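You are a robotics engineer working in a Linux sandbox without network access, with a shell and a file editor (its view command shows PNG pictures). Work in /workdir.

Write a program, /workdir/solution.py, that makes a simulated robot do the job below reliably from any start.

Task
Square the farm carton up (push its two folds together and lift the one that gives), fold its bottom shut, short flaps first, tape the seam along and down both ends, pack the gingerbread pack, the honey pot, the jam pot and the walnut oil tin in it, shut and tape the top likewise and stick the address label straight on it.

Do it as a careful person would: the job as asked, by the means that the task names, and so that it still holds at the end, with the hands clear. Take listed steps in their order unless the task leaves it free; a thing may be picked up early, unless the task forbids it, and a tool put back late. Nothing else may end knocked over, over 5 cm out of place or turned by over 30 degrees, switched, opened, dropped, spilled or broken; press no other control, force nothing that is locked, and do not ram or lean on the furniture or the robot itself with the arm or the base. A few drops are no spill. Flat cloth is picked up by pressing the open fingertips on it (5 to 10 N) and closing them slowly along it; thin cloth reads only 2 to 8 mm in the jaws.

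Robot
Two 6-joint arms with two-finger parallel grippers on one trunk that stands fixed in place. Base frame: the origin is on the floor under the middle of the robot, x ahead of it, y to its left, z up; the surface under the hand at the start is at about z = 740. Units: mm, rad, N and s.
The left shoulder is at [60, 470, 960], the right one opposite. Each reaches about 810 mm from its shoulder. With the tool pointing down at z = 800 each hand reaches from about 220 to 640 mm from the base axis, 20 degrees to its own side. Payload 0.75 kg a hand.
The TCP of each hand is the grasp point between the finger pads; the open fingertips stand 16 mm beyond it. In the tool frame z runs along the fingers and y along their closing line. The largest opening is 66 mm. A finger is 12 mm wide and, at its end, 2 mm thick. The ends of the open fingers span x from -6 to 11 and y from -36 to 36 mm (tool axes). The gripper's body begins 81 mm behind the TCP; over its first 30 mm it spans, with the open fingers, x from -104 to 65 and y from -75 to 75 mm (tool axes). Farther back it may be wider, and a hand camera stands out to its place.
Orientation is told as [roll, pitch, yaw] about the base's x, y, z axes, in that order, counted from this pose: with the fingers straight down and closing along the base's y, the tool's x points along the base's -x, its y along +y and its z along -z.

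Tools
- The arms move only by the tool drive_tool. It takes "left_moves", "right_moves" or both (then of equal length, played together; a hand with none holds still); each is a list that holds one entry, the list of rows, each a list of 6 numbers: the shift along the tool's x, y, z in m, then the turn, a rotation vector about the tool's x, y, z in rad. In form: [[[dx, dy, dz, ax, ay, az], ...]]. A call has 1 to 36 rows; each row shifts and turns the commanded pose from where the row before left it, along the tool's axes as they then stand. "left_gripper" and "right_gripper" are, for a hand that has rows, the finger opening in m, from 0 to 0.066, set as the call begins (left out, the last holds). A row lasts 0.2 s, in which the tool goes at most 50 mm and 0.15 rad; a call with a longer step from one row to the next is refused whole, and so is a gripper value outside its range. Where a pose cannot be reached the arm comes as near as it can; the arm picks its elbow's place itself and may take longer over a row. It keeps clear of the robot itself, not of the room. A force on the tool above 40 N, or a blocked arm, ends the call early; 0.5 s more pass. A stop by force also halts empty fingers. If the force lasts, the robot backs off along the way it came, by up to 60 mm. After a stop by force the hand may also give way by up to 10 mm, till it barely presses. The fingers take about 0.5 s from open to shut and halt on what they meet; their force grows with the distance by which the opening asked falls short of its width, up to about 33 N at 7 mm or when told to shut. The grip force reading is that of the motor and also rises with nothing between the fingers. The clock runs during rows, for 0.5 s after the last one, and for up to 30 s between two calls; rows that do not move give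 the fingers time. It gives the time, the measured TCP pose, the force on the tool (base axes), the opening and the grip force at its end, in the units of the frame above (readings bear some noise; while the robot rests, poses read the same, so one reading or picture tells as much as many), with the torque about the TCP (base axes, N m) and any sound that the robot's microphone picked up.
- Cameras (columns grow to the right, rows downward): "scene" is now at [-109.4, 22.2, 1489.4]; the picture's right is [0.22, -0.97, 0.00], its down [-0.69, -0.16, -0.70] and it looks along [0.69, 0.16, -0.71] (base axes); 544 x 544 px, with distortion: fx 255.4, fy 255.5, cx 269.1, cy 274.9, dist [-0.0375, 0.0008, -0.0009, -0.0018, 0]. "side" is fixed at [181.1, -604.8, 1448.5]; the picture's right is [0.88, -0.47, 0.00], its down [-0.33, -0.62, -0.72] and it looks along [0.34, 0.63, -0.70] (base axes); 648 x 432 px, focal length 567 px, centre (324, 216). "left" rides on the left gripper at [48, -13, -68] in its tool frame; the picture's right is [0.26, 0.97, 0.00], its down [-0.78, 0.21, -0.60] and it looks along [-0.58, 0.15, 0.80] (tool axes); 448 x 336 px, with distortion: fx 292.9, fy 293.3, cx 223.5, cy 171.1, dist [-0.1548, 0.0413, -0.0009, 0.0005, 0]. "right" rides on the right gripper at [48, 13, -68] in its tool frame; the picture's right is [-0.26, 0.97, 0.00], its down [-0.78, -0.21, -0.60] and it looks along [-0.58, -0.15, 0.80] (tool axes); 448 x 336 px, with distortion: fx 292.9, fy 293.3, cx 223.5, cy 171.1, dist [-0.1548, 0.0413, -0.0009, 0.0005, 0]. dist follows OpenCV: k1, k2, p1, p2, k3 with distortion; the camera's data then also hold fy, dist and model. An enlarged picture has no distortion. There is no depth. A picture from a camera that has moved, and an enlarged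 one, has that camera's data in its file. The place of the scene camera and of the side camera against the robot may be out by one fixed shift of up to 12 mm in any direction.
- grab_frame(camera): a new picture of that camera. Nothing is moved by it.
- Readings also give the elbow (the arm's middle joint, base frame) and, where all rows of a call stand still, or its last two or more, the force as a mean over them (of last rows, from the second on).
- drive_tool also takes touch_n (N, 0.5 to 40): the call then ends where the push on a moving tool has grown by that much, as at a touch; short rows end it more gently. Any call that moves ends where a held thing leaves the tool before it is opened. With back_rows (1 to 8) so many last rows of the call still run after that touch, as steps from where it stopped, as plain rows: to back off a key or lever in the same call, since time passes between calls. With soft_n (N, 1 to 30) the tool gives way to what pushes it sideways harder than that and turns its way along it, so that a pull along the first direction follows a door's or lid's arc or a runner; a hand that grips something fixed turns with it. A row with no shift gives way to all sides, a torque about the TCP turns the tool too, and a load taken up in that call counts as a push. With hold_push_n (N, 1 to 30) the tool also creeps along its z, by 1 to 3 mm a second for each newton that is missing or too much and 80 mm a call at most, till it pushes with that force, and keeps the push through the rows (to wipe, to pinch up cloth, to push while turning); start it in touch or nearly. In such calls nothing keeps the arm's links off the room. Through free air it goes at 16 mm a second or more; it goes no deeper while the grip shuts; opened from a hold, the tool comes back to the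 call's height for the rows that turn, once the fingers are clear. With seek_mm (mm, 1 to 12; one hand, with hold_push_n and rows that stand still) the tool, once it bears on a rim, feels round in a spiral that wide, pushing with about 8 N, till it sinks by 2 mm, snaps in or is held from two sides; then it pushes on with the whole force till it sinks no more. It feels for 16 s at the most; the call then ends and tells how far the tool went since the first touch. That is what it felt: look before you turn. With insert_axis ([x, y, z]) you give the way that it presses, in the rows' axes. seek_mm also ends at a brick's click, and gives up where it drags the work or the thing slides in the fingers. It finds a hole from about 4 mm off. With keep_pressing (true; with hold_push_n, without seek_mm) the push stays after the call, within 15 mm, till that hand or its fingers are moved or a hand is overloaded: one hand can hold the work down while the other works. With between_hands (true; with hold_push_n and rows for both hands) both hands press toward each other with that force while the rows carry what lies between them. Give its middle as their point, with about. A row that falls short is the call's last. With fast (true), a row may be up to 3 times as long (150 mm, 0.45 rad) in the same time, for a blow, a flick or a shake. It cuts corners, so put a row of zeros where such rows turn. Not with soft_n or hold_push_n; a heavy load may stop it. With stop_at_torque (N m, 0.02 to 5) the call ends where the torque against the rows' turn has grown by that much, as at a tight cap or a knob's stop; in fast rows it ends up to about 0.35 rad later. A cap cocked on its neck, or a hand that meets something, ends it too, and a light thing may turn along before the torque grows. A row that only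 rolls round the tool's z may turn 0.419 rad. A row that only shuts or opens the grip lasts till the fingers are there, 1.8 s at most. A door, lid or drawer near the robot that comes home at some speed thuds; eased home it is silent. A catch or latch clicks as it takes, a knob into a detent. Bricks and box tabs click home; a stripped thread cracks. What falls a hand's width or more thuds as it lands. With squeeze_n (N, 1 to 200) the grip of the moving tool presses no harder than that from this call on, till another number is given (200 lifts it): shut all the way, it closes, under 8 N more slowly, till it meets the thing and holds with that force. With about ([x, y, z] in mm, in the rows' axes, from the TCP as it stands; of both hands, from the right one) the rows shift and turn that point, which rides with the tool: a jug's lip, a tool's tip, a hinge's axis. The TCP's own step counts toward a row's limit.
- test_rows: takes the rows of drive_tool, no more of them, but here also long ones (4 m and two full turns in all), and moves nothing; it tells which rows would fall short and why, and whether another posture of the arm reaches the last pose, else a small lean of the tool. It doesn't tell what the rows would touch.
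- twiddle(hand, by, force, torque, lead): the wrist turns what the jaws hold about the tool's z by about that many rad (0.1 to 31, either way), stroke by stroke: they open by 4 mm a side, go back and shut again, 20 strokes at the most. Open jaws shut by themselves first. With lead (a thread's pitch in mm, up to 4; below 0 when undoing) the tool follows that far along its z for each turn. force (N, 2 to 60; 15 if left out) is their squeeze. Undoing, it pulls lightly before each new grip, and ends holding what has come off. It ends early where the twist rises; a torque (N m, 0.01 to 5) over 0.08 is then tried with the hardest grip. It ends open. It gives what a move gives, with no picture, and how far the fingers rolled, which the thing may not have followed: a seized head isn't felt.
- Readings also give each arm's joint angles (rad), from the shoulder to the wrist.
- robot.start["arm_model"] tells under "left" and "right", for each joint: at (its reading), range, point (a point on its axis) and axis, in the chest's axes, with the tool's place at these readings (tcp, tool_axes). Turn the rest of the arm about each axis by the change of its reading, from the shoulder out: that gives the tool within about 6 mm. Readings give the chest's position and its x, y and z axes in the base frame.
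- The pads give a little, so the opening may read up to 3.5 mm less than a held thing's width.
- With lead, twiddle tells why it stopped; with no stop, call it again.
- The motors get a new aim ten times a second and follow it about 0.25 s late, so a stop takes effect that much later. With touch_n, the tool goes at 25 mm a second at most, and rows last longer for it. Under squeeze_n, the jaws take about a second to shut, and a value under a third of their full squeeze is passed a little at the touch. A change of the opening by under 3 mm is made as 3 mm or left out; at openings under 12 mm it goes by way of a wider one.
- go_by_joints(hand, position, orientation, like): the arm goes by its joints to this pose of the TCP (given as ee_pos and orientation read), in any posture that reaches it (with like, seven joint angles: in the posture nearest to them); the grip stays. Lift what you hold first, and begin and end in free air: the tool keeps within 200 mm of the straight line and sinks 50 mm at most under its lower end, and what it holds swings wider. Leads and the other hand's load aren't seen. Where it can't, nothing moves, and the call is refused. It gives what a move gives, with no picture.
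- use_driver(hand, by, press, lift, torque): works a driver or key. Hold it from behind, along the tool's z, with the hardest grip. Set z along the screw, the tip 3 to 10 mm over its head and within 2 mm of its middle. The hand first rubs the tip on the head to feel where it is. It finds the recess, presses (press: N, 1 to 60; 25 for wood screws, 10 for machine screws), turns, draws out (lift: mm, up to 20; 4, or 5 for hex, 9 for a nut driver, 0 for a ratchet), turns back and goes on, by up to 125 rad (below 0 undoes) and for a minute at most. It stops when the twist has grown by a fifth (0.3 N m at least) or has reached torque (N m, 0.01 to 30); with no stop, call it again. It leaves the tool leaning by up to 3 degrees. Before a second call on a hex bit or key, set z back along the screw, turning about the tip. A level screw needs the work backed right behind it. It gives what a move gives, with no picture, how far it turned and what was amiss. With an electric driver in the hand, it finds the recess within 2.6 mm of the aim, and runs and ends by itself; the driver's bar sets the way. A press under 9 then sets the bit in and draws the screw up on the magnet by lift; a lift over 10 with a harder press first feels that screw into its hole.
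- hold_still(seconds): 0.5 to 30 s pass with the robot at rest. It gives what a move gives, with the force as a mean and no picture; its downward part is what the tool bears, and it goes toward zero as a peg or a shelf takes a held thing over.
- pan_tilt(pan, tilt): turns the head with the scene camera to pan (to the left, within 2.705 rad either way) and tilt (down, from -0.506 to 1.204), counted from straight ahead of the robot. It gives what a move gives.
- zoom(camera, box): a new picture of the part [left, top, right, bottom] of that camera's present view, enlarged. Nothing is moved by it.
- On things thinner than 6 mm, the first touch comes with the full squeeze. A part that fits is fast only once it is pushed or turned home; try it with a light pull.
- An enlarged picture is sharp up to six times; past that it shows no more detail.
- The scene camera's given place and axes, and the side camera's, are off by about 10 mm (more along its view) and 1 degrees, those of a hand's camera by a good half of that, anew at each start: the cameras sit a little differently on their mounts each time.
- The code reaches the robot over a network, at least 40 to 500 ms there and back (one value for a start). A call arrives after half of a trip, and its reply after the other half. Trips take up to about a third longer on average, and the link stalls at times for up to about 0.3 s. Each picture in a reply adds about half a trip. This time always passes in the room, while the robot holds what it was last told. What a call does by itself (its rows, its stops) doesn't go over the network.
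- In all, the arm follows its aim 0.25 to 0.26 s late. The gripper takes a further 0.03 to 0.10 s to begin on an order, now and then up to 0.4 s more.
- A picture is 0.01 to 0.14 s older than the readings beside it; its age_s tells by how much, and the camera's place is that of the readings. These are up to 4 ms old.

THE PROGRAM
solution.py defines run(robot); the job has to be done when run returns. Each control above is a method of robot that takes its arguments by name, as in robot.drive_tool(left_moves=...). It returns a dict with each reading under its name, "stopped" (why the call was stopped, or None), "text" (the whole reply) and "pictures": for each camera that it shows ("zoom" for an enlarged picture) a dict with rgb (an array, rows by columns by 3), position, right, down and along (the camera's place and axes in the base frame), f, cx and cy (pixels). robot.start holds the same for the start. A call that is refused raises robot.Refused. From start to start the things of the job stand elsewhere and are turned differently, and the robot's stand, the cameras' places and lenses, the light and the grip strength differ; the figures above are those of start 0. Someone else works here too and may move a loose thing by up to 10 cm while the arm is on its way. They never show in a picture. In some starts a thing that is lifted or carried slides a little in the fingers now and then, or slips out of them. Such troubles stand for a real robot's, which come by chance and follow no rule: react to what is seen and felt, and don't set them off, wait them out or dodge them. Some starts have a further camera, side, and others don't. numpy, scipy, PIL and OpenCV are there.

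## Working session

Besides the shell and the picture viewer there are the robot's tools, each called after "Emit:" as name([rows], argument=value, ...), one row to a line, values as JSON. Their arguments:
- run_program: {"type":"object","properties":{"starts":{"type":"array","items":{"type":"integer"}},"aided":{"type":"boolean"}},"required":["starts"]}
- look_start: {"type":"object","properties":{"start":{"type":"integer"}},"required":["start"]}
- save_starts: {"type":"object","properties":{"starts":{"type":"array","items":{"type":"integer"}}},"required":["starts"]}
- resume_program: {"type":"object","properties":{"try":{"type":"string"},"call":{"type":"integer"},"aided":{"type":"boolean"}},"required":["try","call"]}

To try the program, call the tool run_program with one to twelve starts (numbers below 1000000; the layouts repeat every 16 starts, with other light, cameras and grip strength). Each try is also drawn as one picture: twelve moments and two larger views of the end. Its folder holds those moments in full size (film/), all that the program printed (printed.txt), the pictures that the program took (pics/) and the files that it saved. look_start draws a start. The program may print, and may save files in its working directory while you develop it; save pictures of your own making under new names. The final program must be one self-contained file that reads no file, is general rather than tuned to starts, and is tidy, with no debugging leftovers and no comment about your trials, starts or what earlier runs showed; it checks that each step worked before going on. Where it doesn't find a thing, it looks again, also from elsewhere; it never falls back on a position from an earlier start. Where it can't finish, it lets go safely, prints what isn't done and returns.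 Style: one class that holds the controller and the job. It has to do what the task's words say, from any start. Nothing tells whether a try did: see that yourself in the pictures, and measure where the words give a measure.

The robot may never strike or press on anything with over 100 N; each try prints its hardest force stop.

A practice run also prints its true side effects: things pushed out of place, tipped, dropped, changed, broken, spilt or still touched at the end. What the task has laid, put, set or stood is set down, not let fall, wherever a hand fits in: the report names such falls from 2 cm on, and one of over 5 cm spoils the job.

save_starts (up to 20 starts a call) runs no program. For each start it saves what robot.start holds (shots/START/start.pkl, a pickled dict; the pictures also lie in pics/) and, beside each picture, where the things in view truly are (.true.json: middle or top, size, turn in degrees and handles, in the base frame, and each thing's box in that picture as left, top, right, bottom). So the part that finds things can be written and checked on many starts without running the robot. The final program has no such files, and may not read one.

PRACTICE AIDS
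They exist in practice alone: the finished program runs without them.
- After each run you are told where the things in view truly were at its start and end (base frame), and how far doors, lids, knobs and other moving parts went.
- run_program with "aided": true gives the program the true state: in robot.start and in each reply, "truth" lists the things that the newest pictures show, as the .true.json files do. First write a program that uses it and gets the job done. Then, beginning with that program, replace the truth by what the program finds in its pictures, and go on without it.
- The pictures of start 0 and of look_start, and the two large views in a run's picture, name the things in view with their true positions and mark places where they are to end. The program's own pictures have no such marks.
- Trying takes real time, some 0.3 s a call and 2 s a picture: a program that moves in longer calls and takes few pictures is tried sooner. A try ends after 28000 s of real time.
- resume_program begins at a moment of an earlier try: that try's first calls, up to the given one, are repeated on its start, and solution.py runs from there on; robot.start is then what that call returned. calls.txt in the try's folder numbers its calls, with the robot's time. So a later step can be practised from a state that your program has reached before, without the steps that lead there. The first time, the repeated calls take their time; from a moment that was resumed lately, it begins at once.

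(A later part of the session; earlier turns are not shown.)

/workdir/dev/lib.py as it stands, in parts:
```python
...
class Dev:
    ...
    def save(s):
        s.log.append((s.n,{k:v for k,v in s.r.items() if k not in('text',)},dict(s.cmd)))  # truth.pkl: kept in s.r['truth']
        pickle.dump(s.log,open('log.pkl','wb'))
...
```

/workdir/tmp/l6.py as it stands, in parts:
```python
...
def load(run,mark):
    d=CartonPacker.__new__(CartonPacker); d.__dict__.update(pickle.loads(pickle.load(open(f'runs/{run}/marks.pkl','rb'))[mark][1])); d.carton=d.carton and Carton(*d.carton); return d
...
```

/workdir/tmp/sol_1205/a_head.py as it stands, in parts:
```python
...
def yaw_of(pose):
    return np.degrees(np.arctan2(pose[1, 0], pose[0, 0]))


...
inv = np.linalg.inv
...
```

```bash
cd /workdir; cat sol/s_pack.py; cat sol/o_clear.py
```

```text
    # ---------------------------------------------------------------- turning over and packing

    def tip_over(self):
        """Takes the carton between the fingertips of both hands and lays it on its far end.

        It hangs a little short of the quarter turn, so that the flaps land first and it is laid down over them.
        """
        def tips(middle, side, roll, gap=0.0):
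            return middle @ turn("y", roll - 20) @ shift(y=side * (WIDE + 4 + gap)) @ turn("x", -side * 52) @ TIP

        first, last = self.carton.pose @ shift(-28, 0, 135), TURN_SPOT @ shift(0, 0, 144)
        for hand, side in SIDE.items():
            self.swing(hand, shift(z=130) @ tips(first, side, 15, 70), (0.7, 0.3, 2.1, 1.45, 0.6, -0.5))
        self.both(lambda s: tips(first, s, 0, 25), grip={"left": 0, "right": 0}, step=22)
        self.both(lambda s: tips(first, s, 0), step=6)
        way = [(shift(-back, 0, lift) @ blend(first, last, min(1, roll / 60)), roll) for back, lift, roll in
               ((0, 0, 0), (0, 0, 0), (0, 30, 3), (10, 65, 20), (25, 78, 40), (45, 75, 60), (55, 55, 75),
                (45, 32, 75), (22, 17, 75), (0, 0, 75))]
        self.both(lambda s: [tips(middle, s, roll) for middle, roll in way], step=14, wait=1,
                  between_hands=True, hold_push_n=10)
        self.both(lambda s: tips(last, s, 75, 35), step=8)
        self.both(lambda s: shift(z=110) @ tips(last, s, 30, 80))

    def turn_upright(self):
        """Takes the carton, lying on its end, by the long top flaps and stands it on its taped bottom."""
        middle = self.carton.pose @ shift(-113, 0, 114)
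        self.stand_up(middle, middle, WIDE + 2, (169, 116), BOX_SPOT, WALL + FLAP)

    def splay_long_flaps(self):
        """Bends both long flaps outward till they lie level. They spring back half way and leave room for a hand."""
        def inner_tip(side, angle, radius, gap=0.0):
            y, z = WIDE + radius * sin(angle) - gap * cos(angle), WALL + 3 + radius * cos(angle) + gap * sin(angle)
            return self.carton.pose @ shift(0, side * (y + 34), z) @ TIP

        for hand, side in SIDE.items():
            self.swing(hand, inner_tip(side, 0, 125, 14), USUAL_POSTURE)
        self.both(lambda s: inner_tip(s, 0, 58, 14), grip={"left": 66, "right": 66}, step=18)
        self.both(lambda s: [inner_tip(s, angle, 58) for angle in range(0, 101, 10)], step=9, wait=1)
        self.both(lambda s: [inner_tip(s, *at) for at in ((70, 60), (45, 62, 8), (20, 130))], step=16)

    def way_in(self, name, box):
        """The hand's poses beside the carton, over it, and where it sets the thing down inside."""
        hand, _, _, pitch, spot = GOODS[name]
        grasp = box @ shift(z=FLOOR) @ spot @ self.holds(name, [pitch])[0]
        side, (x, y, z) = SIDE[hand], grasp[:3, 3]
        return [shift(x, y + side * out, CARRY) @ turn("x", -side * 14) @ shift(-x, -y, -z) @ grasp
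                for out in (230, 15)] + [grasp]

    def packing_holds(self, name, pose, box, room=5):
        """The holds by which a thing can be brought from `pose` into the carton, the best first."""
        if has_toppled(pose):
            return []
        way = self.way_in(name, box)
        holds = [(self.grasp_room(name, pose @ hold, box), hold) for hold in self.holds(name, [GOODS[name][3]])]
        holds.sort(key=lambda pair: 10 * np.linalg.norm(rotation_vector(inv(pose @ pair[1]) @ way[0]))
                   - min(20, pair[0]))
        return [hold for free, hold in holds
                if free > room and self.can_follow(GOODS[name][0], [pose @ hold, at_height(pose @ hold, CARRY)] + way)]

    def pack(self, name):
        """Brings a thing in over the long flap on its side, sets it down and leaves the same way."""
        def choose(pose):
            holds = self.packing_holds(name, pose, box) or self.packing_holds(name, pose, box, -5)
            if not holds:
                raise Stopped(f"the {name} is awkward to reach")
            return holds[0]

        hand = GOODS[name][0]
        for _ in range(6):
            if not self.can_follow(hand, self.way_in(name, self.carton.pose)):
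                self.slide_carton(BOX_SPOT)
                self.change_carton(self.splay_long_flaps, flaps=SPLAYED)
            box = self.things["open carton"] = self.carton.pose
            beside, above, grasp = self.way_in(name, box)
            try:
                self.pick(name, choose)
                self.move(**{hand: [at_height(self.aim[hand], CARRY), beside, above]})
                self.move(**{hand: shift(z=105) @ grasp}, step=16)
                self.set_down(hand, grasp)
                del self.things[name]
                clear = grasp @ shift(z=-26)
                self.move(**{hand: [clear, shift(z=70) @ clear, above, beside]}, step=20)
            except Stopped:
                if gap(at_height(self.pose(hand), TABLE)[:3, 3], {"carton": box}) < 0 and self.has_lost(hand):
                    self.mishaps.append(f"the {name} slipped from the fingers into the carton")
                    del self.things[name]
                self.back_off()
            self.park(*SIDE)
            self.see_carton(flaps=SPLAYED)
            if name not in self.things:
                return
            if not self.packing_holds(name, self.find(name), box):
                self.move_aside(name, apply(box, lattice(-130, 130, -160, 160, 30, 30)))
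        raise Failed(f"the {name} can't be packed")

    # ---------------------------------------------------------------- the top

    def shut_top(self):
        """Folds the short flaps in, traps both with the right hand's open fingers, and shuts the long ones."""
        if max(self.carton.flaps[:2]) > -35:
            self.change_carton(self.splay_long_flaps, flaps=(-50, -50, *self.carton.flaps[2:]))
        top = self.upper_face()
        rim = top @ turn("z", 90) @ shift(z=-4)

        def left(y, z):
            return self.short_flap_tip(rim, 1, 25, 0, y, z, 40) @ turn("z", 180)

        def right(y, z, opening=44):
            """The far fingertip is at (y, z)."""
            return rim @ shift(-40, opening / 2 + 2 - y, z) @ turn("y", -max(0, z) / 6) @ turn("z", 180) @ TIP

        def long_flap(side, *path):
            return [self.flap_pose(top, side, -55 - 20 * side, *at, pitch=12 - 8 * side) for at in path]

        self.swing("left", left(150, 125))
        self.swing("right", right(134, 125))
        self.move(left(140, 68), right(134, 68), grip={"left": 0, "right": 44}, step=12)
        self.move([left(*at) for at in ((114, 68), (90, 66), (70, 52), (62, 30), (62, 2), (66, -15))],
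                  [right(*at) for at in ((114, 68), (90, 64), (70, 52), (58, 30), (54, 0), (50, -27))], step=9)
        self.move(right=right(30, -29), step=8)
        self.move(right=right(35, -29, 66), grip={"right": 66}, wait=2)
        self.move(left=[left(75, 10), left(140, 110)], step=15)
        self.move(left=long_flap(1, (-45, 150, 10)))
        self.move(left=long_flap(1, (-70, 90, 0), (-72, 62, 0)), step=14)
        self.move(left=long_flap(1, *((angle, 58, 4) for angle in (-50, -30, -10, 10, 30, 45))), step=9)
        self.move(right=right(2, -24, 0), grip={"right": 0}, wait=1)
        self.move(right=shift(y=-15, z=130) @ self.aim["right"], step=16)
        self.swing("right", long_flap(-1, (-45, 150, 10))[0])
        self.see_carton(self.carton._replace(flaps=(0, -50, 60, 60)), flaps=(42, -50, 85, 85))
        if self.carton.flaps[0] < 28 or not self.stands_at(at_height(top, TABLE)):
            raise Stopped("the carton has been dragged along")
        self.move(left=long_flap(1, (55, 56, 4), (70, 54, 2), (90, 52, 0), (90, 52, -14)), step=9)
        self.move(right=long_flap(-1, (-70, 90, 0), (-72, 62, 0)), step=14)
        self.move(right=long_flap(-1, *((angle, 58, 6) for angle in (-50, -30, -10, 10, 30)),
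                                  (55, 55, 4), (70, 50, 2), (90, 44, -7)), step=9)
        self.hold_seam(top)

    def views(self):
        """Pictures of the table: the whole, its halves, and at last what the hands' cameras see of it."""
        yield self.look((430, -50, TABLE), 720)
        for y in (250, -300):
            yield self.look((430, y, TABLE), 430)
        for hand, y in itertools.product(SIDE, (150, 430)):
            yield self.look_from_hand(hand, SIDE[hand] * y)

    def close_up(self, name, pose):
        parts = apply(pose, LOOKS[name][1]).reshape(-1, 3)
        return self.look((parts.min(0) + parts.max(0)) / 2, 70 + 0.7 * np.ptp(parts, axis=0).max())

    def look_closely(self, name, pose):
        """The pose and the match of a thing near `pose`. One that has changed may have toppled."""
        picture = self.close_up(name, pose)
        seen, match = find_thing(picture, name, pose)
        if name in LAYERS and name in self.things and (match < 0.75 or distance(seen, self.things[name]) > 7):
            fallen, fit = find_fallen(picture, name, seen)
            if has_toppled(fallen) and fit > max(0.6, match - 0.15):
                return fallen, 1.0
        return seen, match

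    def find(self, name, overview=None):
        """Where a thing is now. It is looked for where it last was, then all over the table."""
        def sightings():
            if name in self.things:
                yield self.look_closely(name, self.things[name])
            for picture in itertools.chain([overview] if overview else [], self.views()):
                pose, match = find_thing(picture, name)
                if match > (0.15 if name in LAYERS else 0.5):
                    yield self.look_closely(name, pose)
                if match > 0.8:
                    yield pose, match

        for pose, match in sightings():
            if match >= 0.75:
                self.things[name] = pose
                return pose
        raise Failed(f"the {name} can't be found")

    def lies_still(self, name):
        """Whether a thing is still where it was seen, now that a hand has come close to it."""
        pose, match = find_thing(self.close_up(name, self.things[name]), name, self.things[name])
        return match > 0.5 and distance(pose, self.things[name]) < (7 if name in GOODS else 12)

    def survey(self):
        overview = next(self.views())
        for name in LOOKS:
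            self.find(name, overview)
        self.gun_home = self.things["tape gun"]

    def note_backdrop(self):
        """Notes what else has the carton's or the tape gun's colours: the poster's drawings, the floor."""
        picture = self.look((450, -40, 800), 480)
        flat = paint(picture, apply(self.things["flat carton"], shape(block(-146, 146, -200, 200, 0, 14))))
        alike = np.uint8(coloured(picture, "card", "shaded card", "tape", "red")) * (flat == 0)
        alike = cv2.dilate(cv2.morphologyEx(alike, cv2.MORPH_CLOSE, np.ones((3, 21))), np.ones((5, 5)))
        self.backdrop = dict(picture, alike=alike.astype(np.float32), rgb=None, tint=None)

    def obstacles(self, *but):
        return {name: pose for name, pose in self.things.items() if name in BULK and name not in but}

    def can_follow(self, hand, poses, near=USUAL_POSTURE):
        """Whether the hand can go through these poses, with something to spare in each joint."""
        joints = None
        for a, b in zip(poses, poses[1:] or poses):
            for share in np.linspace(0, 1, 2 + int(np.linalg.norm(rotation_vector(inv(a) @ b)) / 0.3)):
                after = self.solve(hand, blend(a, b, share), near if joints is None else joints, 0.15)
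                if after is None or after[2] < 0.5 or joints is not None and np.abs(after - joints).max() > 0.9:
                    return False
                joints = after
        return True

    # ---------------------------------------------------------------- making room

    def holds(self, name, pitches, any_side=False):
        """Ways to hold a thing from above, as tool poses in the thing's frame."""
        size = GOODS[name][1]
        step = 15 if size[0] == size[1] else 90 if any_side and size[0] < 55 else 180
        return [turn("z", yaw) @ shift(z=size[2] - 2) @ turn("y", pitch) @ DOWN @ shift(-2)
                for pitch in pitches for yaw in range(0, 360, step)]

    def lying_holds(self, name, pose, pitches, *goals):
        """Ways to hold a toppled thing, slanting from its top end, that clear the table also at the goals."""
        x, y, z = apply(pose, (0, 0, 0.6 * GOODS[name][1][2]))
        middle = place(x, y, max(z, TABLE + 21), np.degrees(np.arctan2(pose[1, 2], pose[0, 2])))
        holds = [inv(pose) @ middle @ turn("y", pitch) @ turn("z", yaw) @ DOWN for pitch in pitches for yaw in (0, 180)]
        return [hold for hold in holds
                if all(apply(lay @ hold, hand_points(66))[:, 2].min() > TABLE + 4 for lay in (pose, *goals))]

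    def righting_holds(self, name, pose):
        return self.lying_holds(name, pose, (45, 37, 53, 29), place(0, 0))

    def is_handy(self, name, pose):
        """Whether a thing could easily be packed from there or, if it lies on its side, be stood up."""
        if has_toppled(pose):
            return any(self.grasp_room(name, pose @ hold) > 15 for hold in self.righting_holds(name, pose)[:2])
        return bool(self.packing_holds(name, pose, BOX_SPOT, 15))

    def grasp_room(self, name, grasp, box=None):
        """The room round the open hand on its way down to a grasp, or less than none if it can't get there."""
        points = swept([grasp, shift(z=45) @ grasp], np.concatenate([hand_points(66), WRIST_POINTS]))
        if (gap(points, {"platform": self.things["platform"]}) < 5
                or not self.can_follow(GOODS[name][0], [shift(z=HOVER) @ grasp, grasp])):
            return -np.inf
        return gap(points, self.obstacles(name) | ({} if box is None else {"open carton": box}))

    def pick(self, name, choose):
        """Lifts a thing by the hold that `choose` gives for its pose, and gives that hold."""
        hand, size, squeeze = GOODS[name][:3]
        for attempt in range(6):
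            pose = self.find(name)
            hold = choose(pose)
            grasp = pose @ hold
            with suppress(Stopped):
                self.swing(hand, shift(z=HOVER) @ grasp, USUAL_POSTURE)
                self.move(**{hand: shift(z=55) @ grasp}, grip={hand: 66})
                if attempt > 2 or has_toppled(pose) or self.lies_still(name):
                    self.move(**{hand: grasp}, step=12)
                    self.move(**{hand: grasp}, grip={hand: 0}, wait=6, squeeze_n=squeeze)
                    if abs(self.width(hand) + 2 - size[int(abs(hold[1, 1]) > 0.7)]) < 7:
                        self.move(**{hand: [shift(z=45) @ grasp, shift(z=HOVER) @ grasp]}, step=22)
                        self.put_back[hand] = lambda: self.bring_back(hand, grasp)
                        return hold
            self.grip(**{hand: 66})
            self.rise(hand, grasp[2, 3] + HOVER)
            self.park(hand)
        raise Failed(f"the {name} can't be picked up")

    def set_down(self, hand, grasp):
        self.move(**{hand: shift(z=14) @ grasp}, step=16)
        self.move(**{hand: shift(z=-3) @ grasp}, step=5, wait=1)
        if self.pose(hand)[2, 3] > grasp[2, 3] + 12:
            raise Stopped("something is in the way")
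        self.put_back.pop(hand, None)
        self.move(**{hand: grasp}, grip={hand: min(66, self.width(hand) + 12)}, wait=3, squeeze_n=200)

    def bring_back(self, hand, grasp):
        if self.holds_something(hand):
            self.rise(hand, CARRY)
            self.move(**{hand: at_height(grasp, CARRY)})
            self.set_down(hand, grasp)

    def drag_out(self, name):
        """Presses on a toppled thing that can't be grasped where it lies, and slides it toward the open table."""
        hand, pose, others = GOODS[name][0], self.things[name], self.obstacles(name)
        x, y, z = apply(pose, (0, 0, 28))
        body, top = apply(pose, lattice(*BULK[name][0])), shift(x, y, 2 * z - TABLE)
        slide = min((shift(70 * cos(angle), 70 * sin(angle)) for angle in range(0, 360, 20)), key=lambda slide:
                    distance(slide @ top, place(360, SIDE[hand] * 330)) - 3 * min(25, gap(apply(slide, body), others)))
        for pitch, yaw in itertools.product((0, 20, 40), range(0, 360, 30)):
            first = top @ turn("z", yaw) @ turn("y", pitch) @ TIP
            way = [shift(z=HOVER) @ first, first, slide @ first]
            if gap(swept(way, hand_points()), others) > 10 and self.can_follow(hand, way):
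                self.swing(hand, way[0], USUAL_POSTURE)
                self.move(**{hand: shift(z=25) @ first}, grip={hand: 0})
                self.touch_down(6, **{hand: first})
                self.move(**{hand: slide @ self.aim[hand]}, step=10, wait=1)
                self.rise(hand, first[2, 3] + HOVER)
                return self.park(hand)
        raise Failed(f"the {name} lies out of reach")

    def move_aside(self, name, keep_clear):
        """Puts a thing where it is out of the way and within easy reach; upright, if the hand can turn it so."""
        hand, size = GOODS[name][:2]
        picture, others = next(self.views()), self.obstacles(name)
        bare = coloured(picture, "grey") | (paint(picture, apply(self.things[name], shape(block(*BULK[name][0])))) > 0)
        body, chosen = lattice(*BULK[name][0]), []

        def is_free(spot):
            ground = place(*apply(spot, (0, 0, size[2] / 2))[:2])
            return (gap(keep_clear, {name: spot}) > 12 and gap(apply(spot, body), others) > 14
                    and bare[paint(picture, apply(ground, shape(drum(0, 0, size[0] / 2 + 10, 0, 0)))) > 0].mean() > 0.8
                    and self.is_handy(name, spot))

        def cost(spot, pose):
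            return (distance(spot, pose) + distance(spot, place(340, SIDE[hand] * 330))
                    + abs(wrap(yaw_of(spot) - yaw_of(pose))) / 3 + 10 * max(0, 30 - gap(apply(spot, body), others))
                    + 20 * max(0, 17 - gap(keep_clear, {name: spot})))

        def plans(pose, holds, posture):
            yaws = range(0, 360, 45) if size[0] != size[1] or has_toppled(pose) else [yaw_of(pose)]
            spots = [place(x, SIDE[hand] * y, TABLE, yaw) @ posture
                     for x in range(300, 601, 20) for y in range(180, 661, 20) for yaw in yaws]
            holds = [(self.grasp_room(name, pose @ hold), hold) for hold in holds]
            holds = [hold for room, hold in holds if room >= min(15, max(room for room, _ in holds)) and room > -5]
            for spot in filter(is_free, sorted(spots, key=lambda spot: cost(spot, pose))) if holds else ():
                for hold in holds:
                    if (self.grasp_room(name, spot @ hold) > 10 and self.can_follow(
                            hand, [shift(z=HOVER) @ pose @ hold, shift(z=HOVER) @ spot @ hold])):
                        yield spot, hold

        def choose(pose):
            if has_toppled(pose):
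                ways = [(self.righting_holds(name, pose), shift()),
                        (self.lying_holds(name, pose, (0, 20, -20, -35, -50)), inv(place(*pose[:2, 3])) @ pose)]
            else:
                holds = self.holds(name, (0, -15, 15, -30, 30, -45, 45), any_side=True)
                ways = [([hold @ turn("x", lean) for hold in holds for lean in leans], shift())
                        for leans in ((0,), (10, -10), (20, -20))]
            for way in ways:
                for spot, hold in plans(pose, *way):
                    chosen.append(spot)
                    return hold
            raise Stopped(f"the {name} can't be grasped where it is")

        try:
            hold = self.pick(name, choose)
            grasp = chosen[-1] @ hold
            self.move(**{hand: shift(z=HOVER) @ grasp})
            self.set_down(hand, grasp)
            self.things[name] = chosen[-1]
            self.move(**{hand: [grasp @ shift(z=-26), shift(z=HOVER) @ grasp]}, step=22)
        except Stopped:
            self.back_off()
            if not chosen and has_toppled(self.things[name]):
                self.drag_out(name)
        self.park(hand)
        self.find(name)

    def work_points(self, flat, along):
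        """The room needed to square the carton up at `flat`, with the hands at `along` on its folds."""
        hands = [self.fold_pose(flat @ shift(along), side, y, 0, lean)
                 for side, y, lean in ((1, 198, 43), (-1, -202, 32))]
        return np.concatenate([swept([flat, shift(z=68) @ flat], FLAT_POINTS), swept(hands, hand_points())])

    def plan_work(self, flat):
        """Where to square the carton up, clear of what has to stay put, and where to push on its folds."""
        fixed = self.obstacles(*GOODS)

        def cost(plan):
            goal, along = plan
            (x, y), points = goal[:2, 3], self.work_points(*plan)
            return (20 * max(0, 12 - gap(points, fixed)) + 2 * max(0, 400 - x) + max(0, x - 400) + abs(along + 10)
                    + 0.5 * abs(y + 100) + 0.2 * distance(goal, flat) + 3 * abs(yaw_of(goal))
                    + sum(20 for name in GOODS if gap(points, {name: self.things[name]}) < 10))

        return min(((place(x, y, TABLE, yaw), along) for x in range(352, 425, 8) for y in range(-192, -9, 14)
                    for yaw in (-5, 0, 5) for along in (-40, -10, 20)), key=cost)

    def plan_drag(self, flat, goal):
        """Poses from `flat` to `goal`, on the least bent way that keeps clear of what has to stay put."""
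        fixed = self.obstacles(*GOODS)
        count = 1 + int(abs(wrap(yaw_of(goal) - yaw_of(flat))) / 8 + distance(goal, flat) / 60)

        def way(bend):
            return [shift(*np.multiply(bend, np.sin(np.pi * share) ** 0.5)) @ blend(flat, goal, share)
                    for share in np.linspace(0, 1, count + 1)[1:-1]] + [goal]

        return way(min(((x, y) for x in range(-120, 1, 20) for y in range(-100, 101, 25)), key=lambda bend:
                       np.hypot(*bend) + 20 * max(0, 12 - gap(swept(way(bend), FLAT_POINTS), fixed))))

    def drag(self, way):
        """Presses on the flat carton with both hands' fingertips and slides it along."""
        def tips(hand, spot, z=11.0):
            return [shift(*apply(pose, (*spot, z))) @ turn("x", -SIDE[hand] * 20) @ TIP for pose in way]

        def works(hand, spot):
            return (self.can_follow(hand, [shift(z=HOVER) @ tips(hand, spot)[0]] + tips(hand, spot))
                    and gap(swept(tips(hand, spot), hand_points()), self.obstacles()) > 12)

        def outermost(hand):
            spots = [(x, y) for x in range(-100, 101, 25) for y in (-150, -110, -70, -30, 0, 60, 105, 150)]
            for spot in sorted(spots, key=lambda spot: -min(SIDE[hand] * pose[1, 3] for pose in tips(hand, spot))):
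                if works(hand, spot):
                    return tips(hand, spot)
            raise Failed("the flat carton is out of reach")

        left, right = outermost("left"), outermost("right")
        if min(a[1, 3] - b[1, 3] for a, b in zip(left, right)) < 120:
            raise Failed("the flat carton is out of reach")
        self.swing("left", shift(z=HOVER) @ left[0], USUAL_POSTURE)
        self.swing("right", shift(z=HOVER) @ right[0], USUAL_POSTURE)
        self.move(shift(z=25) @ left[0], shift(z=25) @ right[0], grip={"left": 0, "right": 0})
        if self.lies_still("flat carton"):
            self.touch_down(11, left=left[0], right=right[0])
            self.move([at_height(pose, self.aim["left"][2, 3]) for pose in left],
                      [at_height(pose, self.aim["right"][2, 3]) for pose in right], step=12, wait=1)
            self.things["flat carton"] = way[-1]
        self.move(*(shift(z=HOVER) @ self.aim[hand] for hand in SIDE), step=20)
        self.park(*SIDE)

    def make_room(self):
        """Brings the flat carton to where both hands can work on it, and the goods out of the way."""
        goal, along = self.plan_work(self.things["flat carton"])
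        room = min(10, gap(self.work_points(goal, along), self.obstacles(*GOODS)))
        for round_ in range(12):
            flat = self.find("flat carton")
            there = (distance(flat, goal) < 20 and abs(wrap(yaw_of(flat) - yaw_of(goal))) < 4
                     and flat[0, 3] > goal[0, 3] - 6 - round_
                     and gap(self.work_points(flat, along), self.obstacles(*GOODS)) > room - 4 - round_)
            way = [flat] if there else [flat] + self.plan_drag(flat, goal)
            keep_clear = np.concatenate([swept(way[1:] or way, FLAT_POINTS), self.work_points(way[-1], along),
                                         self.later_points()])
            crowded = [name for name in GOODS if gap(keep_clear, {name: self.things[name]}) < 10
                       or not self.packing_holds(name, self.things[name], BOX_SPOT)]
            for name in sorted(crowded, key=lambda name: gap(keep_clear, {name: self.things[name]})):
                self.move_aside(name, np.concatenate([keep_clear, apply(flat, FLAT_POINTS)]))
            if there and not crowded:
                return flat, along
            if not crowded:
                self.drag([pose for pose in way if abs(wrap(yaw_of(pose) - yaw_of(flat))) < 48])
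        raise Failed("the flat carton can't be brought within reach")

    def later_points(self):
        """The room needed for the standing carton and at the tape gun's handle."""
        grasp = self.gun_handle(self.things["tape gun"])
        return np.concatenate([lattice(200, 520, -200, 150, TABLE + 30, TABLE + 30), apply(grasp, hand_points(66))])
```

```bash
cd /workdir; python3 tmp/f.py 171_start131 pack set_down pick bring_back back_off | sed -n 1,200p | cut -c1-170 | awk '$1>=390 && $1<=526' | head -120; ls runs/171_start131/pics | awk -F_ '$1>=390 && $1<=530' | tr '\n' ' '; sed -n 1,80p sol/a_head.py
```

```text
 401 l tip(438,381,819) e(-1,-1,0) F(3,-1,5)
 404 l tip(438,382,763) e(-1,-1,-1) F(4,0,4)
 405 l tip(438,382,762) e(-1,-1,-2) F(1,1,5)
 406 l tip(437,381,910) e(-1,-2,-4) F(0,0,-8)
 407 l tip(406,6,967) e(-1,1,-3) F(-8,11,-5)
 408 l tip(406,-6,880) e(-1,1,-3) F(-9,16,-3)
 409 l tip(406,-6,791) e(-2,0,-2) F(3,-4,1)
 410 l tip(406,-7,774) e(-1,0,-2) F(1,-1,3)
 411 l tip(405,-4,772) e(-2,2,-7) F(7,-13,-3)
 412 l tip(408,219,970) e(1,-1,0) F(8,-7,2)
 418 r tip(521,-318,837) e(0,2,2) F(3,0,3)
 421 r tip(521,-318,781) e(0,2,1) F(3,0,4)
 422 r tip(521,-318,780) e(-1,3,0) F(-1,-1,6)
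 423 r tip(521,-319,926) e(-1,1,-4) F(-1,0,-9)
 424 r tip(361,20,968) e(-1,-2,-2) F(-10,-14,-7)
 425 r tip(361,31,891) e(-1,-2,-2) F(-10,-18,-4)
 426 r tip(363,39,824) e(1,6,22) F(-3,-4,18)
 427 r tip(366,44,821) e(4,11,36) F(-1,-1,26)
 431 r tip(521,-321,947) e(-1,-1,-22) F(-13,-3,-4)
 432 r tip(520,-328,782) e(-2,-8,-12) F(2,0,13)
 433 r tip(524,-328,779) e(3,-7,2) F(0,-2,27)
 434 r tip(514,-331,761) e(-7,-11,-19) F(0,0,-2)
 435 l tip(329,472,1121) e(-1,0,2) F(0,0,-6)
 436 r tip(515,-331,761) e(-7,-11,-19) F(9,2,-2)
 448 r tip(521,-328,835) e(0,1,0) F(2,0,3)
 451 r tip(520,-328,782) e(-1,1,2) F(3,0,3)
 452 r tip(520,-327,781) e(-1,2,1) F(-2,0,5)
 453 r tip(519,-328,926) e(-1,1,-4) F(1,0,-8)
 454 r tip(361,21,968) e(-1,-1,-3) F(-9,-14,-6)
 455 r tip(360,33,891) e(-2,0,-1) F(-10,-19,-6)
 456 r tip(360,34,801) e(-2,0,-1) F(2,2,2)
 457 r tip(361,34,785) e(-1,1,0) F(2,2,4)
 458 r tip(359,33,785) e(-3,0,-3) F(-2,-5,-2)
 459 r tip(361,-192,970) e(-1,1,0) F(8,7,0)
 465 r tip(422,-363,834) e(0,1,-1) F(2,0,5)
 468 r tip(422,-362,780) e(0,2,0) F(2,0,4)
 469 r tip(421,-362,780) e(-1,1,0) F(-1,0,8)
 470 r tip(421,-361,927) e(-1,2,-3) F(1,1,-8)
 471 r tip(349,-42,967) e(-2,-2,-3) F(-9,-12,-7)
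 472 r tip(350,-29,892) e(-1,0,-2) F(-9,-15,-4)
 473 r tip(352,-25,820) e(1,4,18) F(2,4,24)
 474 r tip(355,-21,818) e(5,8,32) F(-3,-3,28)
 478 r tip(424,-365,946) e(2,-2,-23) F(12,4,-2)
 479 r tip(420,-370,781) e(-2,-7,-13) F(1,0,15)
 480 r tip(425,-371,778) e(3,-7,1) F(-6,-1,38)
 481 r tip(417,-373,763) e(-5,-9,-17) F(5,2,-4)
 482 l tip(330,471,1115) e(0,0,0) F(-1,1,-5)
 483 r tip(416,-373,763) e(-6,-9,-17) F(2,1,-4)
 495 r tip(420,-370,836) e(-1,1,1) F(2,2,4)
 498 r tip(420,-370,780) e(0,1,0) F(2,0,3)
 499 r tip(421,-370,780) e(0,1,-1) F(0,0,8)
 500 r tip(418,-369,927) e(-2,2,-3) F(0,0,-8)
 501 r tip(349,-42,967) e(-2,-2,-2) F(-8,-12,-7)
 502 r tip(349,-29,891) e(-2,0,-2) F(-9,-17,-4)
 503 r tip(350,-29,798) e(-1,0,-4) F(2,4,2)
 504 r tip(350,-29,784) e(-1,0,-2) F(2,3,2)
 505 r tip(348,-32,784) e(-3,-3,-4) F(-2,-3,-2)
 506 r tip(351,-255,969) e(0,0,-1) F(9,7,1)
 512 l tip(335,359,846) e(0,-1,-1) F(3,-1,4)
 515 l tip(335,359,791) e(0,-1,0) F(3,0,4)
 516 l tip(335,358,790) e(0,-2,-2) F(6,-2,9)
 517 l tip(335,360,942) e(0,0,0) F(-2,0,-8)
 518 l tip(285,29,969) e(-2,1,-1) F(-10,13,-5)
 519 l tip(287,17,904) e(0,0,-1) F(-11,19,-4)
 520 l tip(286,16,812) e(0,0,-1) F(3,-4,3)
 521 l tip(287,16,797) e(0,0,0) F(9,-11,10)
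 522 l tip(286,18,794) e(-1,2,-5) F(7,-10,-3)
 523 l tip(287,244,970) e(1,1,0) F(7,-6,1)
391_zoom.json 391_zoom.png 399_zoom.json 399_zoom.png 405_zoom.json 405_zoom.png 408_zoom.json 408_zoom.png 409_zoom.json 409_zoom.png 410_zoom.json 410_zoom.png 421_zoom.json 421_zoom.png 438_zoom.json 438_zoom.png 446_zoom.json 446_zoom.png 447_zoom.json 447_zoom.png 450_zoom.json 450_zoom.png 451_zoom.json 451_zoom.png 464_zoom.json 464_zoom.png 465_zoom.json 465_zoom.png 468_zoom.json 468_zoom.png 469_zoom.json 469_zoom.png 494_zoom.json 494_zoom.png 495_zoom.json 495_zoom.png 496_zoom.json 496_zoom.png 499_zoom.json 499_zoom.png 500_zoom.json 500_zoom.png 513_zoom.json 513_zoom.png 514_zoom.json 514_zoom.png 517_zoom.json 517_zoom.png 518_zoom.json 518_zoom.png """Squares up the farm carton, shuts and tapes it, packs it and sticks the label on.

Poses are 4 x 4 matrices in the base frame; lengths are in mm, angles in degrees, joints in rad.
"""
import itertools
from collections import namedtuple
from contextlib import suppress

import cv2
import numpy as np
from scipy.optimize import least_squares, minimize
from scipy.spatial.transform import Rotation

SIDE = {"left": 1, "right": -1}
OTHER = {"left": "right", "right": "left"}
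TABLE, HOVER, CARRY, LANDING = 740.0, 150.0, 985.0, 275.0

# The arm.
UPPER_ARM, FOREARM, HAND, ELBOW_BEND = 305.9, 300.0, 199.8, 0.196
JOINT_LOW = np.array([-3.054, -1.815, 0.035, -3.054, -1.833, -3.054])
JOINT_HIGH = np.array([3.054, 1.222, 3.107, 3.054, 2.199, 3.054])
JOINT_FRICTION = np.array([5.0, 10.5, 9.0, 6.0, 6.5, 5.0]) / 1000       # rad
FRICTION_BY_TORQUE = np.array([0, 1.2, 0, 0, 0, 0]) / 1000              # rad per N m
SAG_BY_OWN_WEIGHT = np.array([0, 3.2, 1.7, 0, 0, 0]) / 1000             # rad per N m
SAG_BY_LOAD = np.array([0, 5.0, 1.5, 23.0, 9.0, 60.0]) / 1000           # rad per N m

# How far the readings may be off: for each arm its six joints (degrees), its foot's place (mm) and tilt,
# then the scene camera's place and aim. The waist is off together with the forearm's roll.
ERROR_SPREAD = np.diag([0.25, 0.4, 0.4, 4, 1.2, 2.5, 3.5, 3.5, 1, 0.35, 0.35] * 2 + [10, 10, 15, 0.8, 0.8, 0.8])
ERROR_SPREAD[[0, 11], [3, 14]] = -1.28
ARM_ERRORS, CAMERA_ERRORS = {"left": slice(0, 11), "right": slice(11, 22)}, slice(22, 28)

# Poses (x, y, z, lean, pitch, yaw) in which a hand shows its fingertips to the scene camera.
SHOWING = ((250, 150, 870, 30, 20, 0), (430, -60, 870, 60, 0, -50), (250, 150, 870, 60, -20, -50),
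           (250, 150, 1100, 60, -20, -50), (250, -60, 870, 60, -20, -50), (250, 40, 1100, 30, 0, -50),
           (250, 260, 870, 0, 20, -50), (430, 260, 1100, 60, 20, -50), (250, -60, 1100, 30, 45, 0),
           (340, 260, 870, -30, 45, -50))
USUAL_POSTURE = (0.8, 0, 2, 0, 1, 0.8)

# The carton: half length and half width between the creases, wall height, flap length, height of its floor.
LONG, WIDE, WALL, FLAP, FLOOR = 110.0, 80.0, 111.0, 80.0, 8.0

# The lying tape gun: its grasp and its nose from the roller, and its weight (kg) with its place in the tool frame.
GUN_GRASP, GUN_NOSE, GUN_LOAD, GUN_TILT = (-180, 33, -8), (12, 0, -29), (0.45, (-40, 10, 30)), 10


class Failed(Exception):
    """A step of the job could not be done."""


class Stopped(Failed):
    """A move was out of reach, ended early or didn't have its effect. It may be tried again."""


def shift(x=0.0, y=0.0, z=0.0):
    pose = np.eye(4)
    pose[:3, 3] = x, y, z
    return pose


def turn(axis, degrees):
    i, j = {"x": (1, 2), "y": (2, 0), "z": (0, 1)}[axis]
    pose = np.eye(4)
    pose[i, i] = pose[j, j] = np.cos(np.radians(degrees))
    pose[j, i] = np.sin(np.radians(degrees))
    pose[i, j] = -pose[j, i]
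    return pose


def place(x, y, z=TABLE, yaw=0.0):
    return shift(x, y, z) @ turn("z", yaw)


def at_height(pose, z):
    return shift(z=z - pose[2, 3]) @ pose


def yaw_of(pose):
    return np.degrees(np.arctan2(pose[1, 0], pose[0, 0]))
```

```bash
cd /workdir; python3 - <<'E'
from PIL import Image, ImageDraw
import glob
names=['399','421','446','447','464','494','513']
ims=[Image.open(f'runs/171_start131/pics/{n}_zoom.png') for n in names]
print([i.size for i in ims])
fs=sorted(glob.glob('runs/171_start131/pics/*_zoom.png'))
print([f.split('/')[-1][:3] for f in fs if 390<=int(f.split('/')[-1].split('_')[0])<=560])
W=420
m=Image.new('RGB',(W*4,W*2))
for k,(n,i) in enumerate(zip(names,ims)):
    i=i.copy(); i.thumbnail((W,W)); ImageDraw.Draw(i).text((3,3),n,fill='red'); m.paste(i,(k%4*W,k//4*W))
m.save('tmp/m.png')
E
grep -n "zoom" runs/171_start131/calls.txt | sed -n 1,5p; grep -n "GOODS = " -A8 sol/*.py
```

```text
[(544, 544), (544, 544), (544, 544), (544, 544), (544, 544), (544, 544), (544, 544)]
['391', '399', '405', '408', '409', '410', '421', '438', '446', '447', '450', '451', '464', '465', '468', '469', '494', '495', '496', '499', '500', '513', '514', '517', '518', '543', '544', '545', '548', '549']
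5:5 5.1 s zoom
8:8 8.6 s zoom
10:10 10.5 s zoom
12:12 13.0 s zoom
14:14 15.5 s zoom
sol/a_head.py:126:GOODS = {
sol/a_head.py-127-    "gingerbread pack": ("left", (120, 48, 42), 5, 0, shift(40, -3) @ turn("y", -20) @ shift(24) @ turn("z", 90)),
sol/a_head.py-128-    "honey pot": ("right", (52, 52, 58), 200, 8, shift(2, 30) @ turn("z", -90)),
sol/a_head.py-129-    "jam pot": ("right", (52, 52, 58), 200, -4, shift(2, -30) @ turn("z", -90)),
sol/a_head.py-130-    "walnut oil tin": ("left", (48, 30, 69), 200, 25, shift(-64)),
sol/a_head.py-131-}
sol/a_head.py-132-
sol/a_head.py-133-
sol/a_head.py-134-def arm_frames(hand, joints):
```

View /workdir/tmp/m.png

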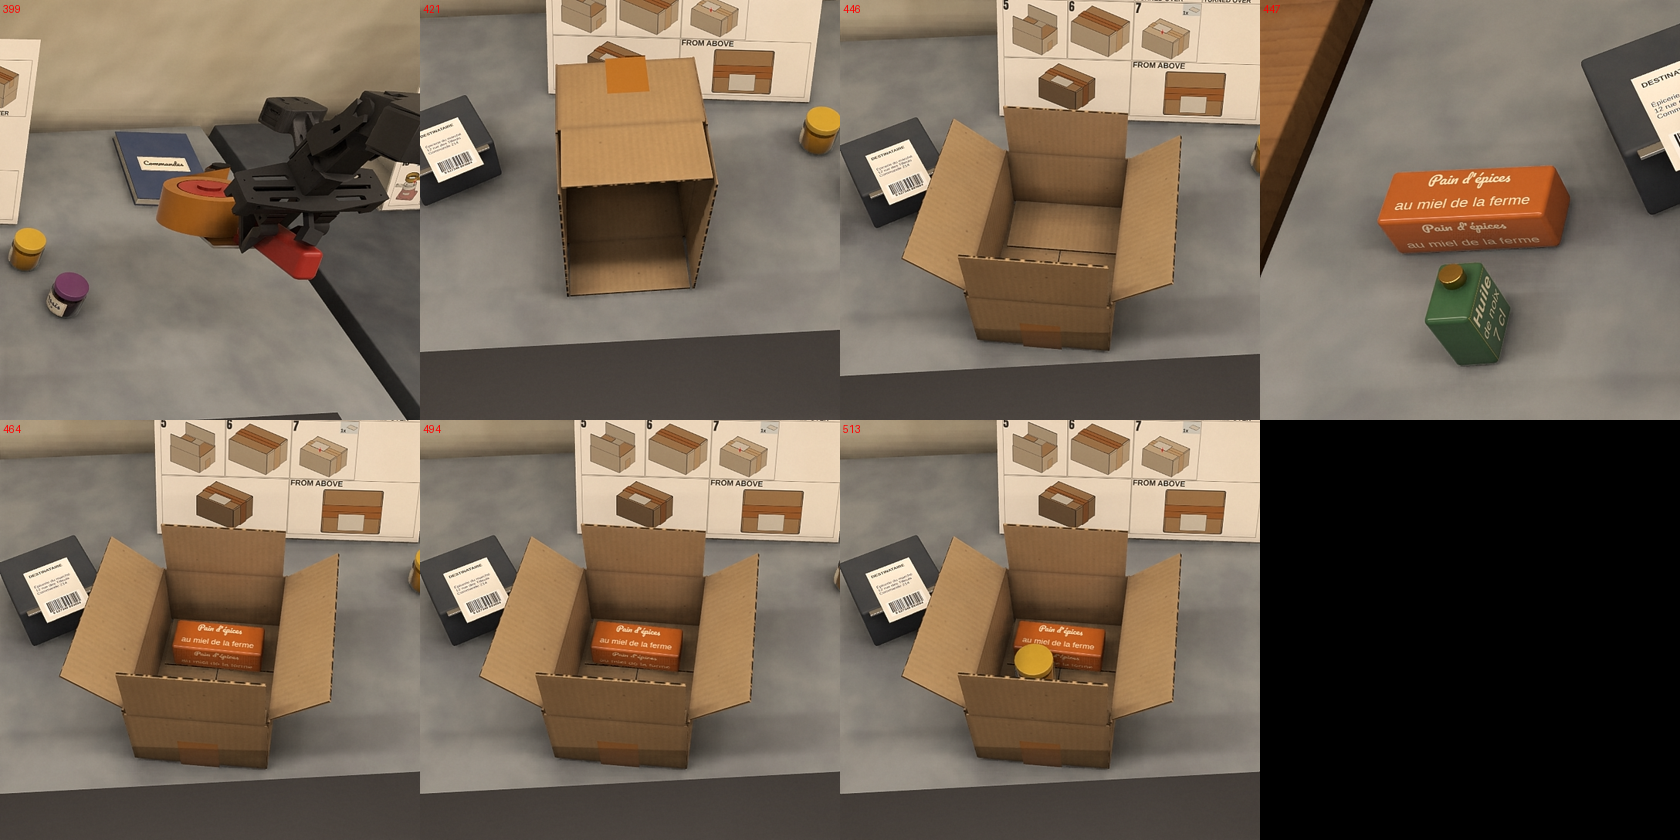

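```bash
cd /workdir; cat dev/harness.py | sed -n 1,140p; python3 - <<'E'
import pickle
s=pickle.load(open('runs/171_start131/snap_415_carton.pkl','rb'))
print(type(s), s.keys() if hasattr(s,'keys') else len(s))
for k,v in s.items():
    print(k, type(v), (str(v)[:600] if k!='picture' else ''))
E
```

```text
# ===== dev harness =====
import pickle, sys, traceback
np.set_printoptions(precision=2,suppress=True,linewidth=200)
def I(v): return '('+','.join(str(int(round(x))) for x in np.ravel(v))+')'
def P(p): return I([*p[:2,3],yaw_of(p)])
class Dev(CartonPacker):
    use_truth=True; verbose=1
    def __init__(s,robot,src=None,mark=None):
        s.dry=robot.__class__.__name__=='Fake'
        if src:
            s.put_back={}; s.gun_home=None; s.mishaps=[]
            s.marks=pickle.load(open(f'/workdir/runs/{src}/marks.pkl','rb')); n,state=s.marks[mark]
            s.marks={k:v for k,v in s.marks.items() if v[0]<=n}; dry=s.dry
            s.__dict__.update(pickle.loads(state)); s.robot=robot; s.dry=dry; s.gun_home=s.things['tape gun'] if s.gun_home is None else s.gun_home; s.carton=s.carton and Carton(*s.carton); pickle.dump(s.marks,open('marks.pkl','wb'))
        else:
            s.n=0; s.seen={}; s.truth={}; s.marks={}; s.off=np.zeros(2)
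            super().__init__(robot); s.note(robot.start)
        s.snaps=0; s.w={'left':66,'right':66}
        if s.dry and not src: s.backdrop=0; s.things=pickle.load(open('/workdir/dev/lay.pkl','rb'))[robot.number%16]; s.things['flat carton']=place(400,-100); s.gun_home=s.things['tape gun']
    def note(s,r):
        t=r.get('truth')
        if t:
            t=t['things'] if isinstance(t,dict) and 'things' in t else t
            if isinstance(t,dict): t=[x for v in t.values() for x in (v['things'] if isinstance(v,dict) else v)]
            s.seen={x['name']:x for x in t}; s.truth.update(s.seen)
    def call(s,control,**k):
        n=len(s.heard); r=super().call(control,**k); s.n+=1; s.note(r)
        who='/'.join(f.name for f in traceback.extract_stack()[:-1] if f.name not in('move','both','grip','roll','swing','call','<lambda>','<module>') and 'solution' in f.filename)[-40:]
        if r.get('stopped'): print(f'  #{s.n} {who} STOPPED',r['stopped'][8:90])
        for key in r:
            if control=='drive_tool' and not key.startswith(('left','right','stops so','chest','head','time','stopped','text','pictures','truth','dry','heard')): print(f'  #{s.n}',key[:40],str(r[key])[:110])
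        if len(s.heard)>n: s.sounds=getattr(s,'sounds',[])+[(f'{s.n}:'+','.join(h[7:] for h in s.heard[n:]).replace('rip','r').replace(', ',''))]
        return r
    def move(s,left=None,right=None,**k):
        show=k.pop('show',False); ok=super().move(left,right,**k)
        for h,x in (('left',left),('right',right)):
            if x is not None and (show or s.verbose>1): s.show(h)
            if x is not None and not s.dry:
                who=[f.name for f in traceback.extract_stack()[:-1] if f.name not in('move','both','grip','roll','flip_wrist','set_down')][-1]
                with open('forces.pkl','ab') as f: pickle.dump((s.n,who,h,s.measured_joints(h),s.joints[h],s.heading[h],s.load[h],s.reading[h+'_wrist_force'],s.reading[h+'_moment'],s.pose(h),s.aim[h]),f)
        return ok
    def show(s,h):
        p,a=s.pose(h),s.aim[h]
        print(f"#{s.n} {h[0]} p{I(p[:3,3])} e{I(p[:3,3]-a[:3,3])} r{I(np.degrees(rotation_vector(p@inv(a))))} F{I(s.reading[h+'_wrist_force'])} w{s.width(h)}")
    def mark(s,name):
        st={k:v for k,v in s.__dict__.items() if k not in('robot','marks') and not callable(v)}; st['reading']={k:v for k,v in s.reading.items() if k!='pictures'}
        st['carton']=st.get('carton') and tuple(st['carton']); st['sounds']=[]; s.marks[name]=(s.n,pickle.dumps(st)); pickle.dump(s.marks,open('marks.pkl','wb'))
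        print(f"== {name} {s.n}",*(x for x in getattr(s,'sounds',()) if x.split(':')[1].strip('r')),end='\n' if name in ('label','taped') else ' '); s.sounds=[]
    # dry-run stand-ins
    def measured_joints(s,h): return s.joints[h] if s.dry and h in s.joints else super().measured_joints(h)
    def width(s,h): return s.w[h] if s.dry else super().width(h)
    def pick(s,name,choose):
        def chosen(pose):
            h=choose(pose); s.w[GOODS[name][0]]=GOODS[name][1][int(abs(h[1,1])>0.7)]; return h
        return super().pick(name,chosen)
    def pry_open(s,front,height):
        if s.dry:
            with suppress(AttributeError): super().pry_open(front,height)
            return True
        n=s.n; ok=super().pry_open(front,height); print('  pry',n,s.n,P(front),height,ok,I(s.force('right'))); return ok
    def look(s,c,r):
        if s.dry: return {'pose':shift(-109,0,1490)@turn('z',-90)@turn('x',-141),'f':340.,'cx':272.,'cy':272.,'rgb':np.ones((544,544,3),np.float32)}
        return super().look(c,r)
    def look_closely(s,name,pose): return (s.things[name],float(not(name=='label' and s.aim['left'][1,3]<200))) if s.dry else super().look_closely(name,pose)
    def landing(s,*a):
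        if s.dry: return place(LANDING,a[0][1,3],TABLE-7)
        e=super().landing(*a)
        if e[0,3]<LANDING or gap(apply(e,lattice(0,2*(LONG+WIDE-a[1])+26,-a[1]-12,a[1]+12,17,77)),s.obstacles(*GOODS))<0: print(' landing',e[0,3],end=' ')
        return e
    def take_gun(s,*a):
        s.w['right']=22; super().take_gun(*a)
    def pose(s,h): return s.aim[h] if s.dry and h in s.aim else super().pose(h)
    def begin(s):
        if s.dry: return s.park(*SIDE)
        s.aim_head(); s.calibrate(); s.survey(); s.pic()
        k=[k for k in GOODS if k in s.truth]
        if k: s.off=np.median([s.things[n][:2,3]-s.truth[n]['centre'][:2] for n in k],0)
        s.mark('cal')
    def pic(s,cam='scene'): return s.call('grab_frame',camera=cam)['pictures'][cam]
    def state(s):
        return ' '.join(f"{''.join(w[0] for w in k.split()[2:4])}={t['now']:.0f}" for k,t in sorted(s.seen.items()) if 'now' in t)
    def peek(s,tag=''):
        s.pic(); t=s.seen.get('farm carton'); print('   ',tag,s.state(),t and (I(t['centre']),t['yaw'],t['tilt']))
    def zoomat(s,P,mag=4,cam='scene'):
        pic=s.pic(cam); H,W=pic['rgb'].shape[:2]; d=np.array(P)-pic['position']; z=d@pic['along']
        w,h=W/mag/2,H/mag/2; u=np.clip(pic['cx']+pic['f']*(d@pic['right'])/z,w,W-w); v=np.clip(pic['cy']+pic['f']*(d@pic['down'])/z,h,H-h)
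        return s.call('zoom',camera=cam,box=[int(u-w),int(v-h),int(u+w),int(v+h)])['pictures']['zoom']
    def centre(s,k): return np.array(s.seen[k]['centre'],float)+(*s.off,0)
    def evidence(s,p,*colours):
        e=super().evidence(p,*colours); s.last=(dict(p,rgb=p['rgb'].astype(np.float16),tint=None),e.astype(np.float16)); return e
    def snap(s,tag,extra):
        if not getattr(s,'last',None): return
        p,e=s.last; s.last=None; del p['tint']
        pickle.dump((tag,p,s.seen,s.off,extra,{h:(s.pose(h),s.width(h)) for h in SIDE},s.things,e),open(f'snap_{s.n:03d}_{tag}.pkl','wb'))
    def lies_still(s,name):
        if s.dry: return name!='label'
        p,m=find_thing(s.close_up(name,s.things[name]),name,s.things[name]); d=distance(p,s.things[name]); ok=super().lies_still(name)
        if name!='label' and (not ok or m<0.72 or d>(4 if name in GOODS else 7)): print('  still',s.n,name,'%.2f %.0f'%(m,d),ok)
        return ok
    def find(s,name,*a):
        old=s.things.get(name); p=super().find(name,*a)
        if old is not None and name!='flat carton' and distance(old,p)>16 and not has_toppled(p): print('  jump',s.n,name,P(old),P(p))
        return p
    def see_label(s):
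        if s.dry: return s.label_spot()
        p=super().see_label(); d=inv(s.label_spot())@p; print(' label',I(d[:2,3]),'%.1f'%yaw_of(d),end=' '); return p
    def plan_label(s,l):
        p=super().plan_label(l); print(' plan',p,end=' '); return p
    def back_off(s):
        e=sys.exc_info()[1]; print('  back_off',s.n,str(e)[:60] if e and 'row' not in str(e) else ''); super().back_off()
    def see_carton(s,*o,**k):
        want=s.carton._replace(**k)
        if s.dry: s.carton=want; return want.pose
        try: return super().see_carton(*o,**k)
        finally:
            c=s.carton; s.snap('carton',(tuple(want),tuple(c))); t=s.seen.get('farm carton')
            e=t and I(min((apply(c.pose,(0,y,0))[:2]-s.centre('farm carton')[:2] for y in ((0,) if c.posture=='on its side' else (-82,82))),key=np.linalg.norm))
            if s.verbose or c.match<0.975 or e and max(map(abs,eval(e)))>8 or distance(c.pose,want.pose)>35 or c.posture!=want.posture or not np.allclose(c.flaps,want.flaps,atol=14): print('  ',s.n,c.posture[-6:],P(c.pose),round(c.corner),I(c.flaps),'%.3f'%c.match,e or '',s.state() if s.verbose>1 else '')
    def tape_lies(s):
        if s.dry: return True
        ok=super().tape_lies(); ok or print("    tape NOT all there",s.n); return ok
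    def has_heard(s,x,*a): return x=='rip' if s.dry else super().has_heard(x,*a)

    def see_gun(s,count=4,**k):
        g=h=s.gun_grip
        if s.dry: return g
        try: h=super().see_gun(count,**k); return h
        finally:
            s.snap('gun',(g,h)); who=traceback.extract_stack()[-2]
            if 'roller =' in who.line: print(' R',I((inv(s.upper_face())@s.pose('right')@inv(h))[:3,3]),end='',sep='')
            elif s.verbose or distance(g,h)>16 or np.degrees(np.linalg.norm(rotation_vector(inv(GUN_GRIP)@h)))>14: print(' g',s.n,I(h[::2,3]),I(np.degrees(rotation_vector(inv(GUN_GRIP)@h))[1:]),end='',sep='')

    def trace(s,fn,*a,after=None,**k):
        mv=s.move; v=s.verbose; s.verbose=2
        def move(*a,**k):
            r=mv(*a,**k); (after or (lambda k:s.peek()))(k); return r
        s.move=move
        try: return fn(*a,**k)
<class 'tuple'> 8Traceback (most recent call last):
  File "<stdin>", line 4, in <module>
AttributeError: 'tuple' object has no attribute 'items'
```

```bash
cd /workdir; cat > tmp/pk.py <<'E'
import pickle,glob,numpy as np,sys,os
np.set_printoptions(precision=0,suppress=True)
exec(open('sol/a_head.py').read())
runs=sorted(r for r in glob.glob('runs/1*_start*') if int(r[5:8])>=int(sys.argv[1]))
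for r in runs:
    if not os.path.exists(r+'/marks.pkl'): continue
    m=pickle.load(open(r+'/marks.pkl','rb'))
    if 'over' not in m: continue
    a,b=m['over'][0],m.get('packed',(9999,))[0]
    out=[]
    for f in sorted(glob.glob(r+'/snap_*_carton.pkl')):
        n=int(f.split('_')[-2])
        if not a<n<=b: continue
        tag,p,seen,off,extra,hands,things,e=pickle.load(open(f,'rb'))
        box=extra[1][0]; 
        row=[]
        t=seen.get('farm carton')
        for k in ('gingerbread pack','honey pot','jam pot','walnut oil tin'):
            if k in seen:
                c=np.array(seen[k]['centre'],float)+(*off,0)
                l=(np.linalg.inv(box)@[*c,1])[:3]
                if abs(l[0])<110 and abs(l[1])<80: row.append('%s(%d,%d,%d|%d %d)'%(k[0],*l,(seen[k]['yaw']-yaw_of(box)+0)%180 if k[0] in 'gw' else 0,seen[k].get('tilt',0)))
        if row: out.append(' '.join(row))
    if out: print(r[5:], out[0],'=>',out[-1])
E
python3 tmp/pk.py 150
```

```text
Traceback (most recent call last):
ValueError: not enough values to unpack (expected 2, got 0)

During handling of the above exception, another exception occurred:

Traceback (most recent call last):
  File "/workdir/tmp/pk.py", line 21, in <module>
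    l=(np.linalg.inv(box)@[*c,1])[:3]
       ~~~~~~~~~~~~~^^^^^
numpy.linalg.LinAlgError: 0-dimensional array given. Array must be at least two-dimensional
```

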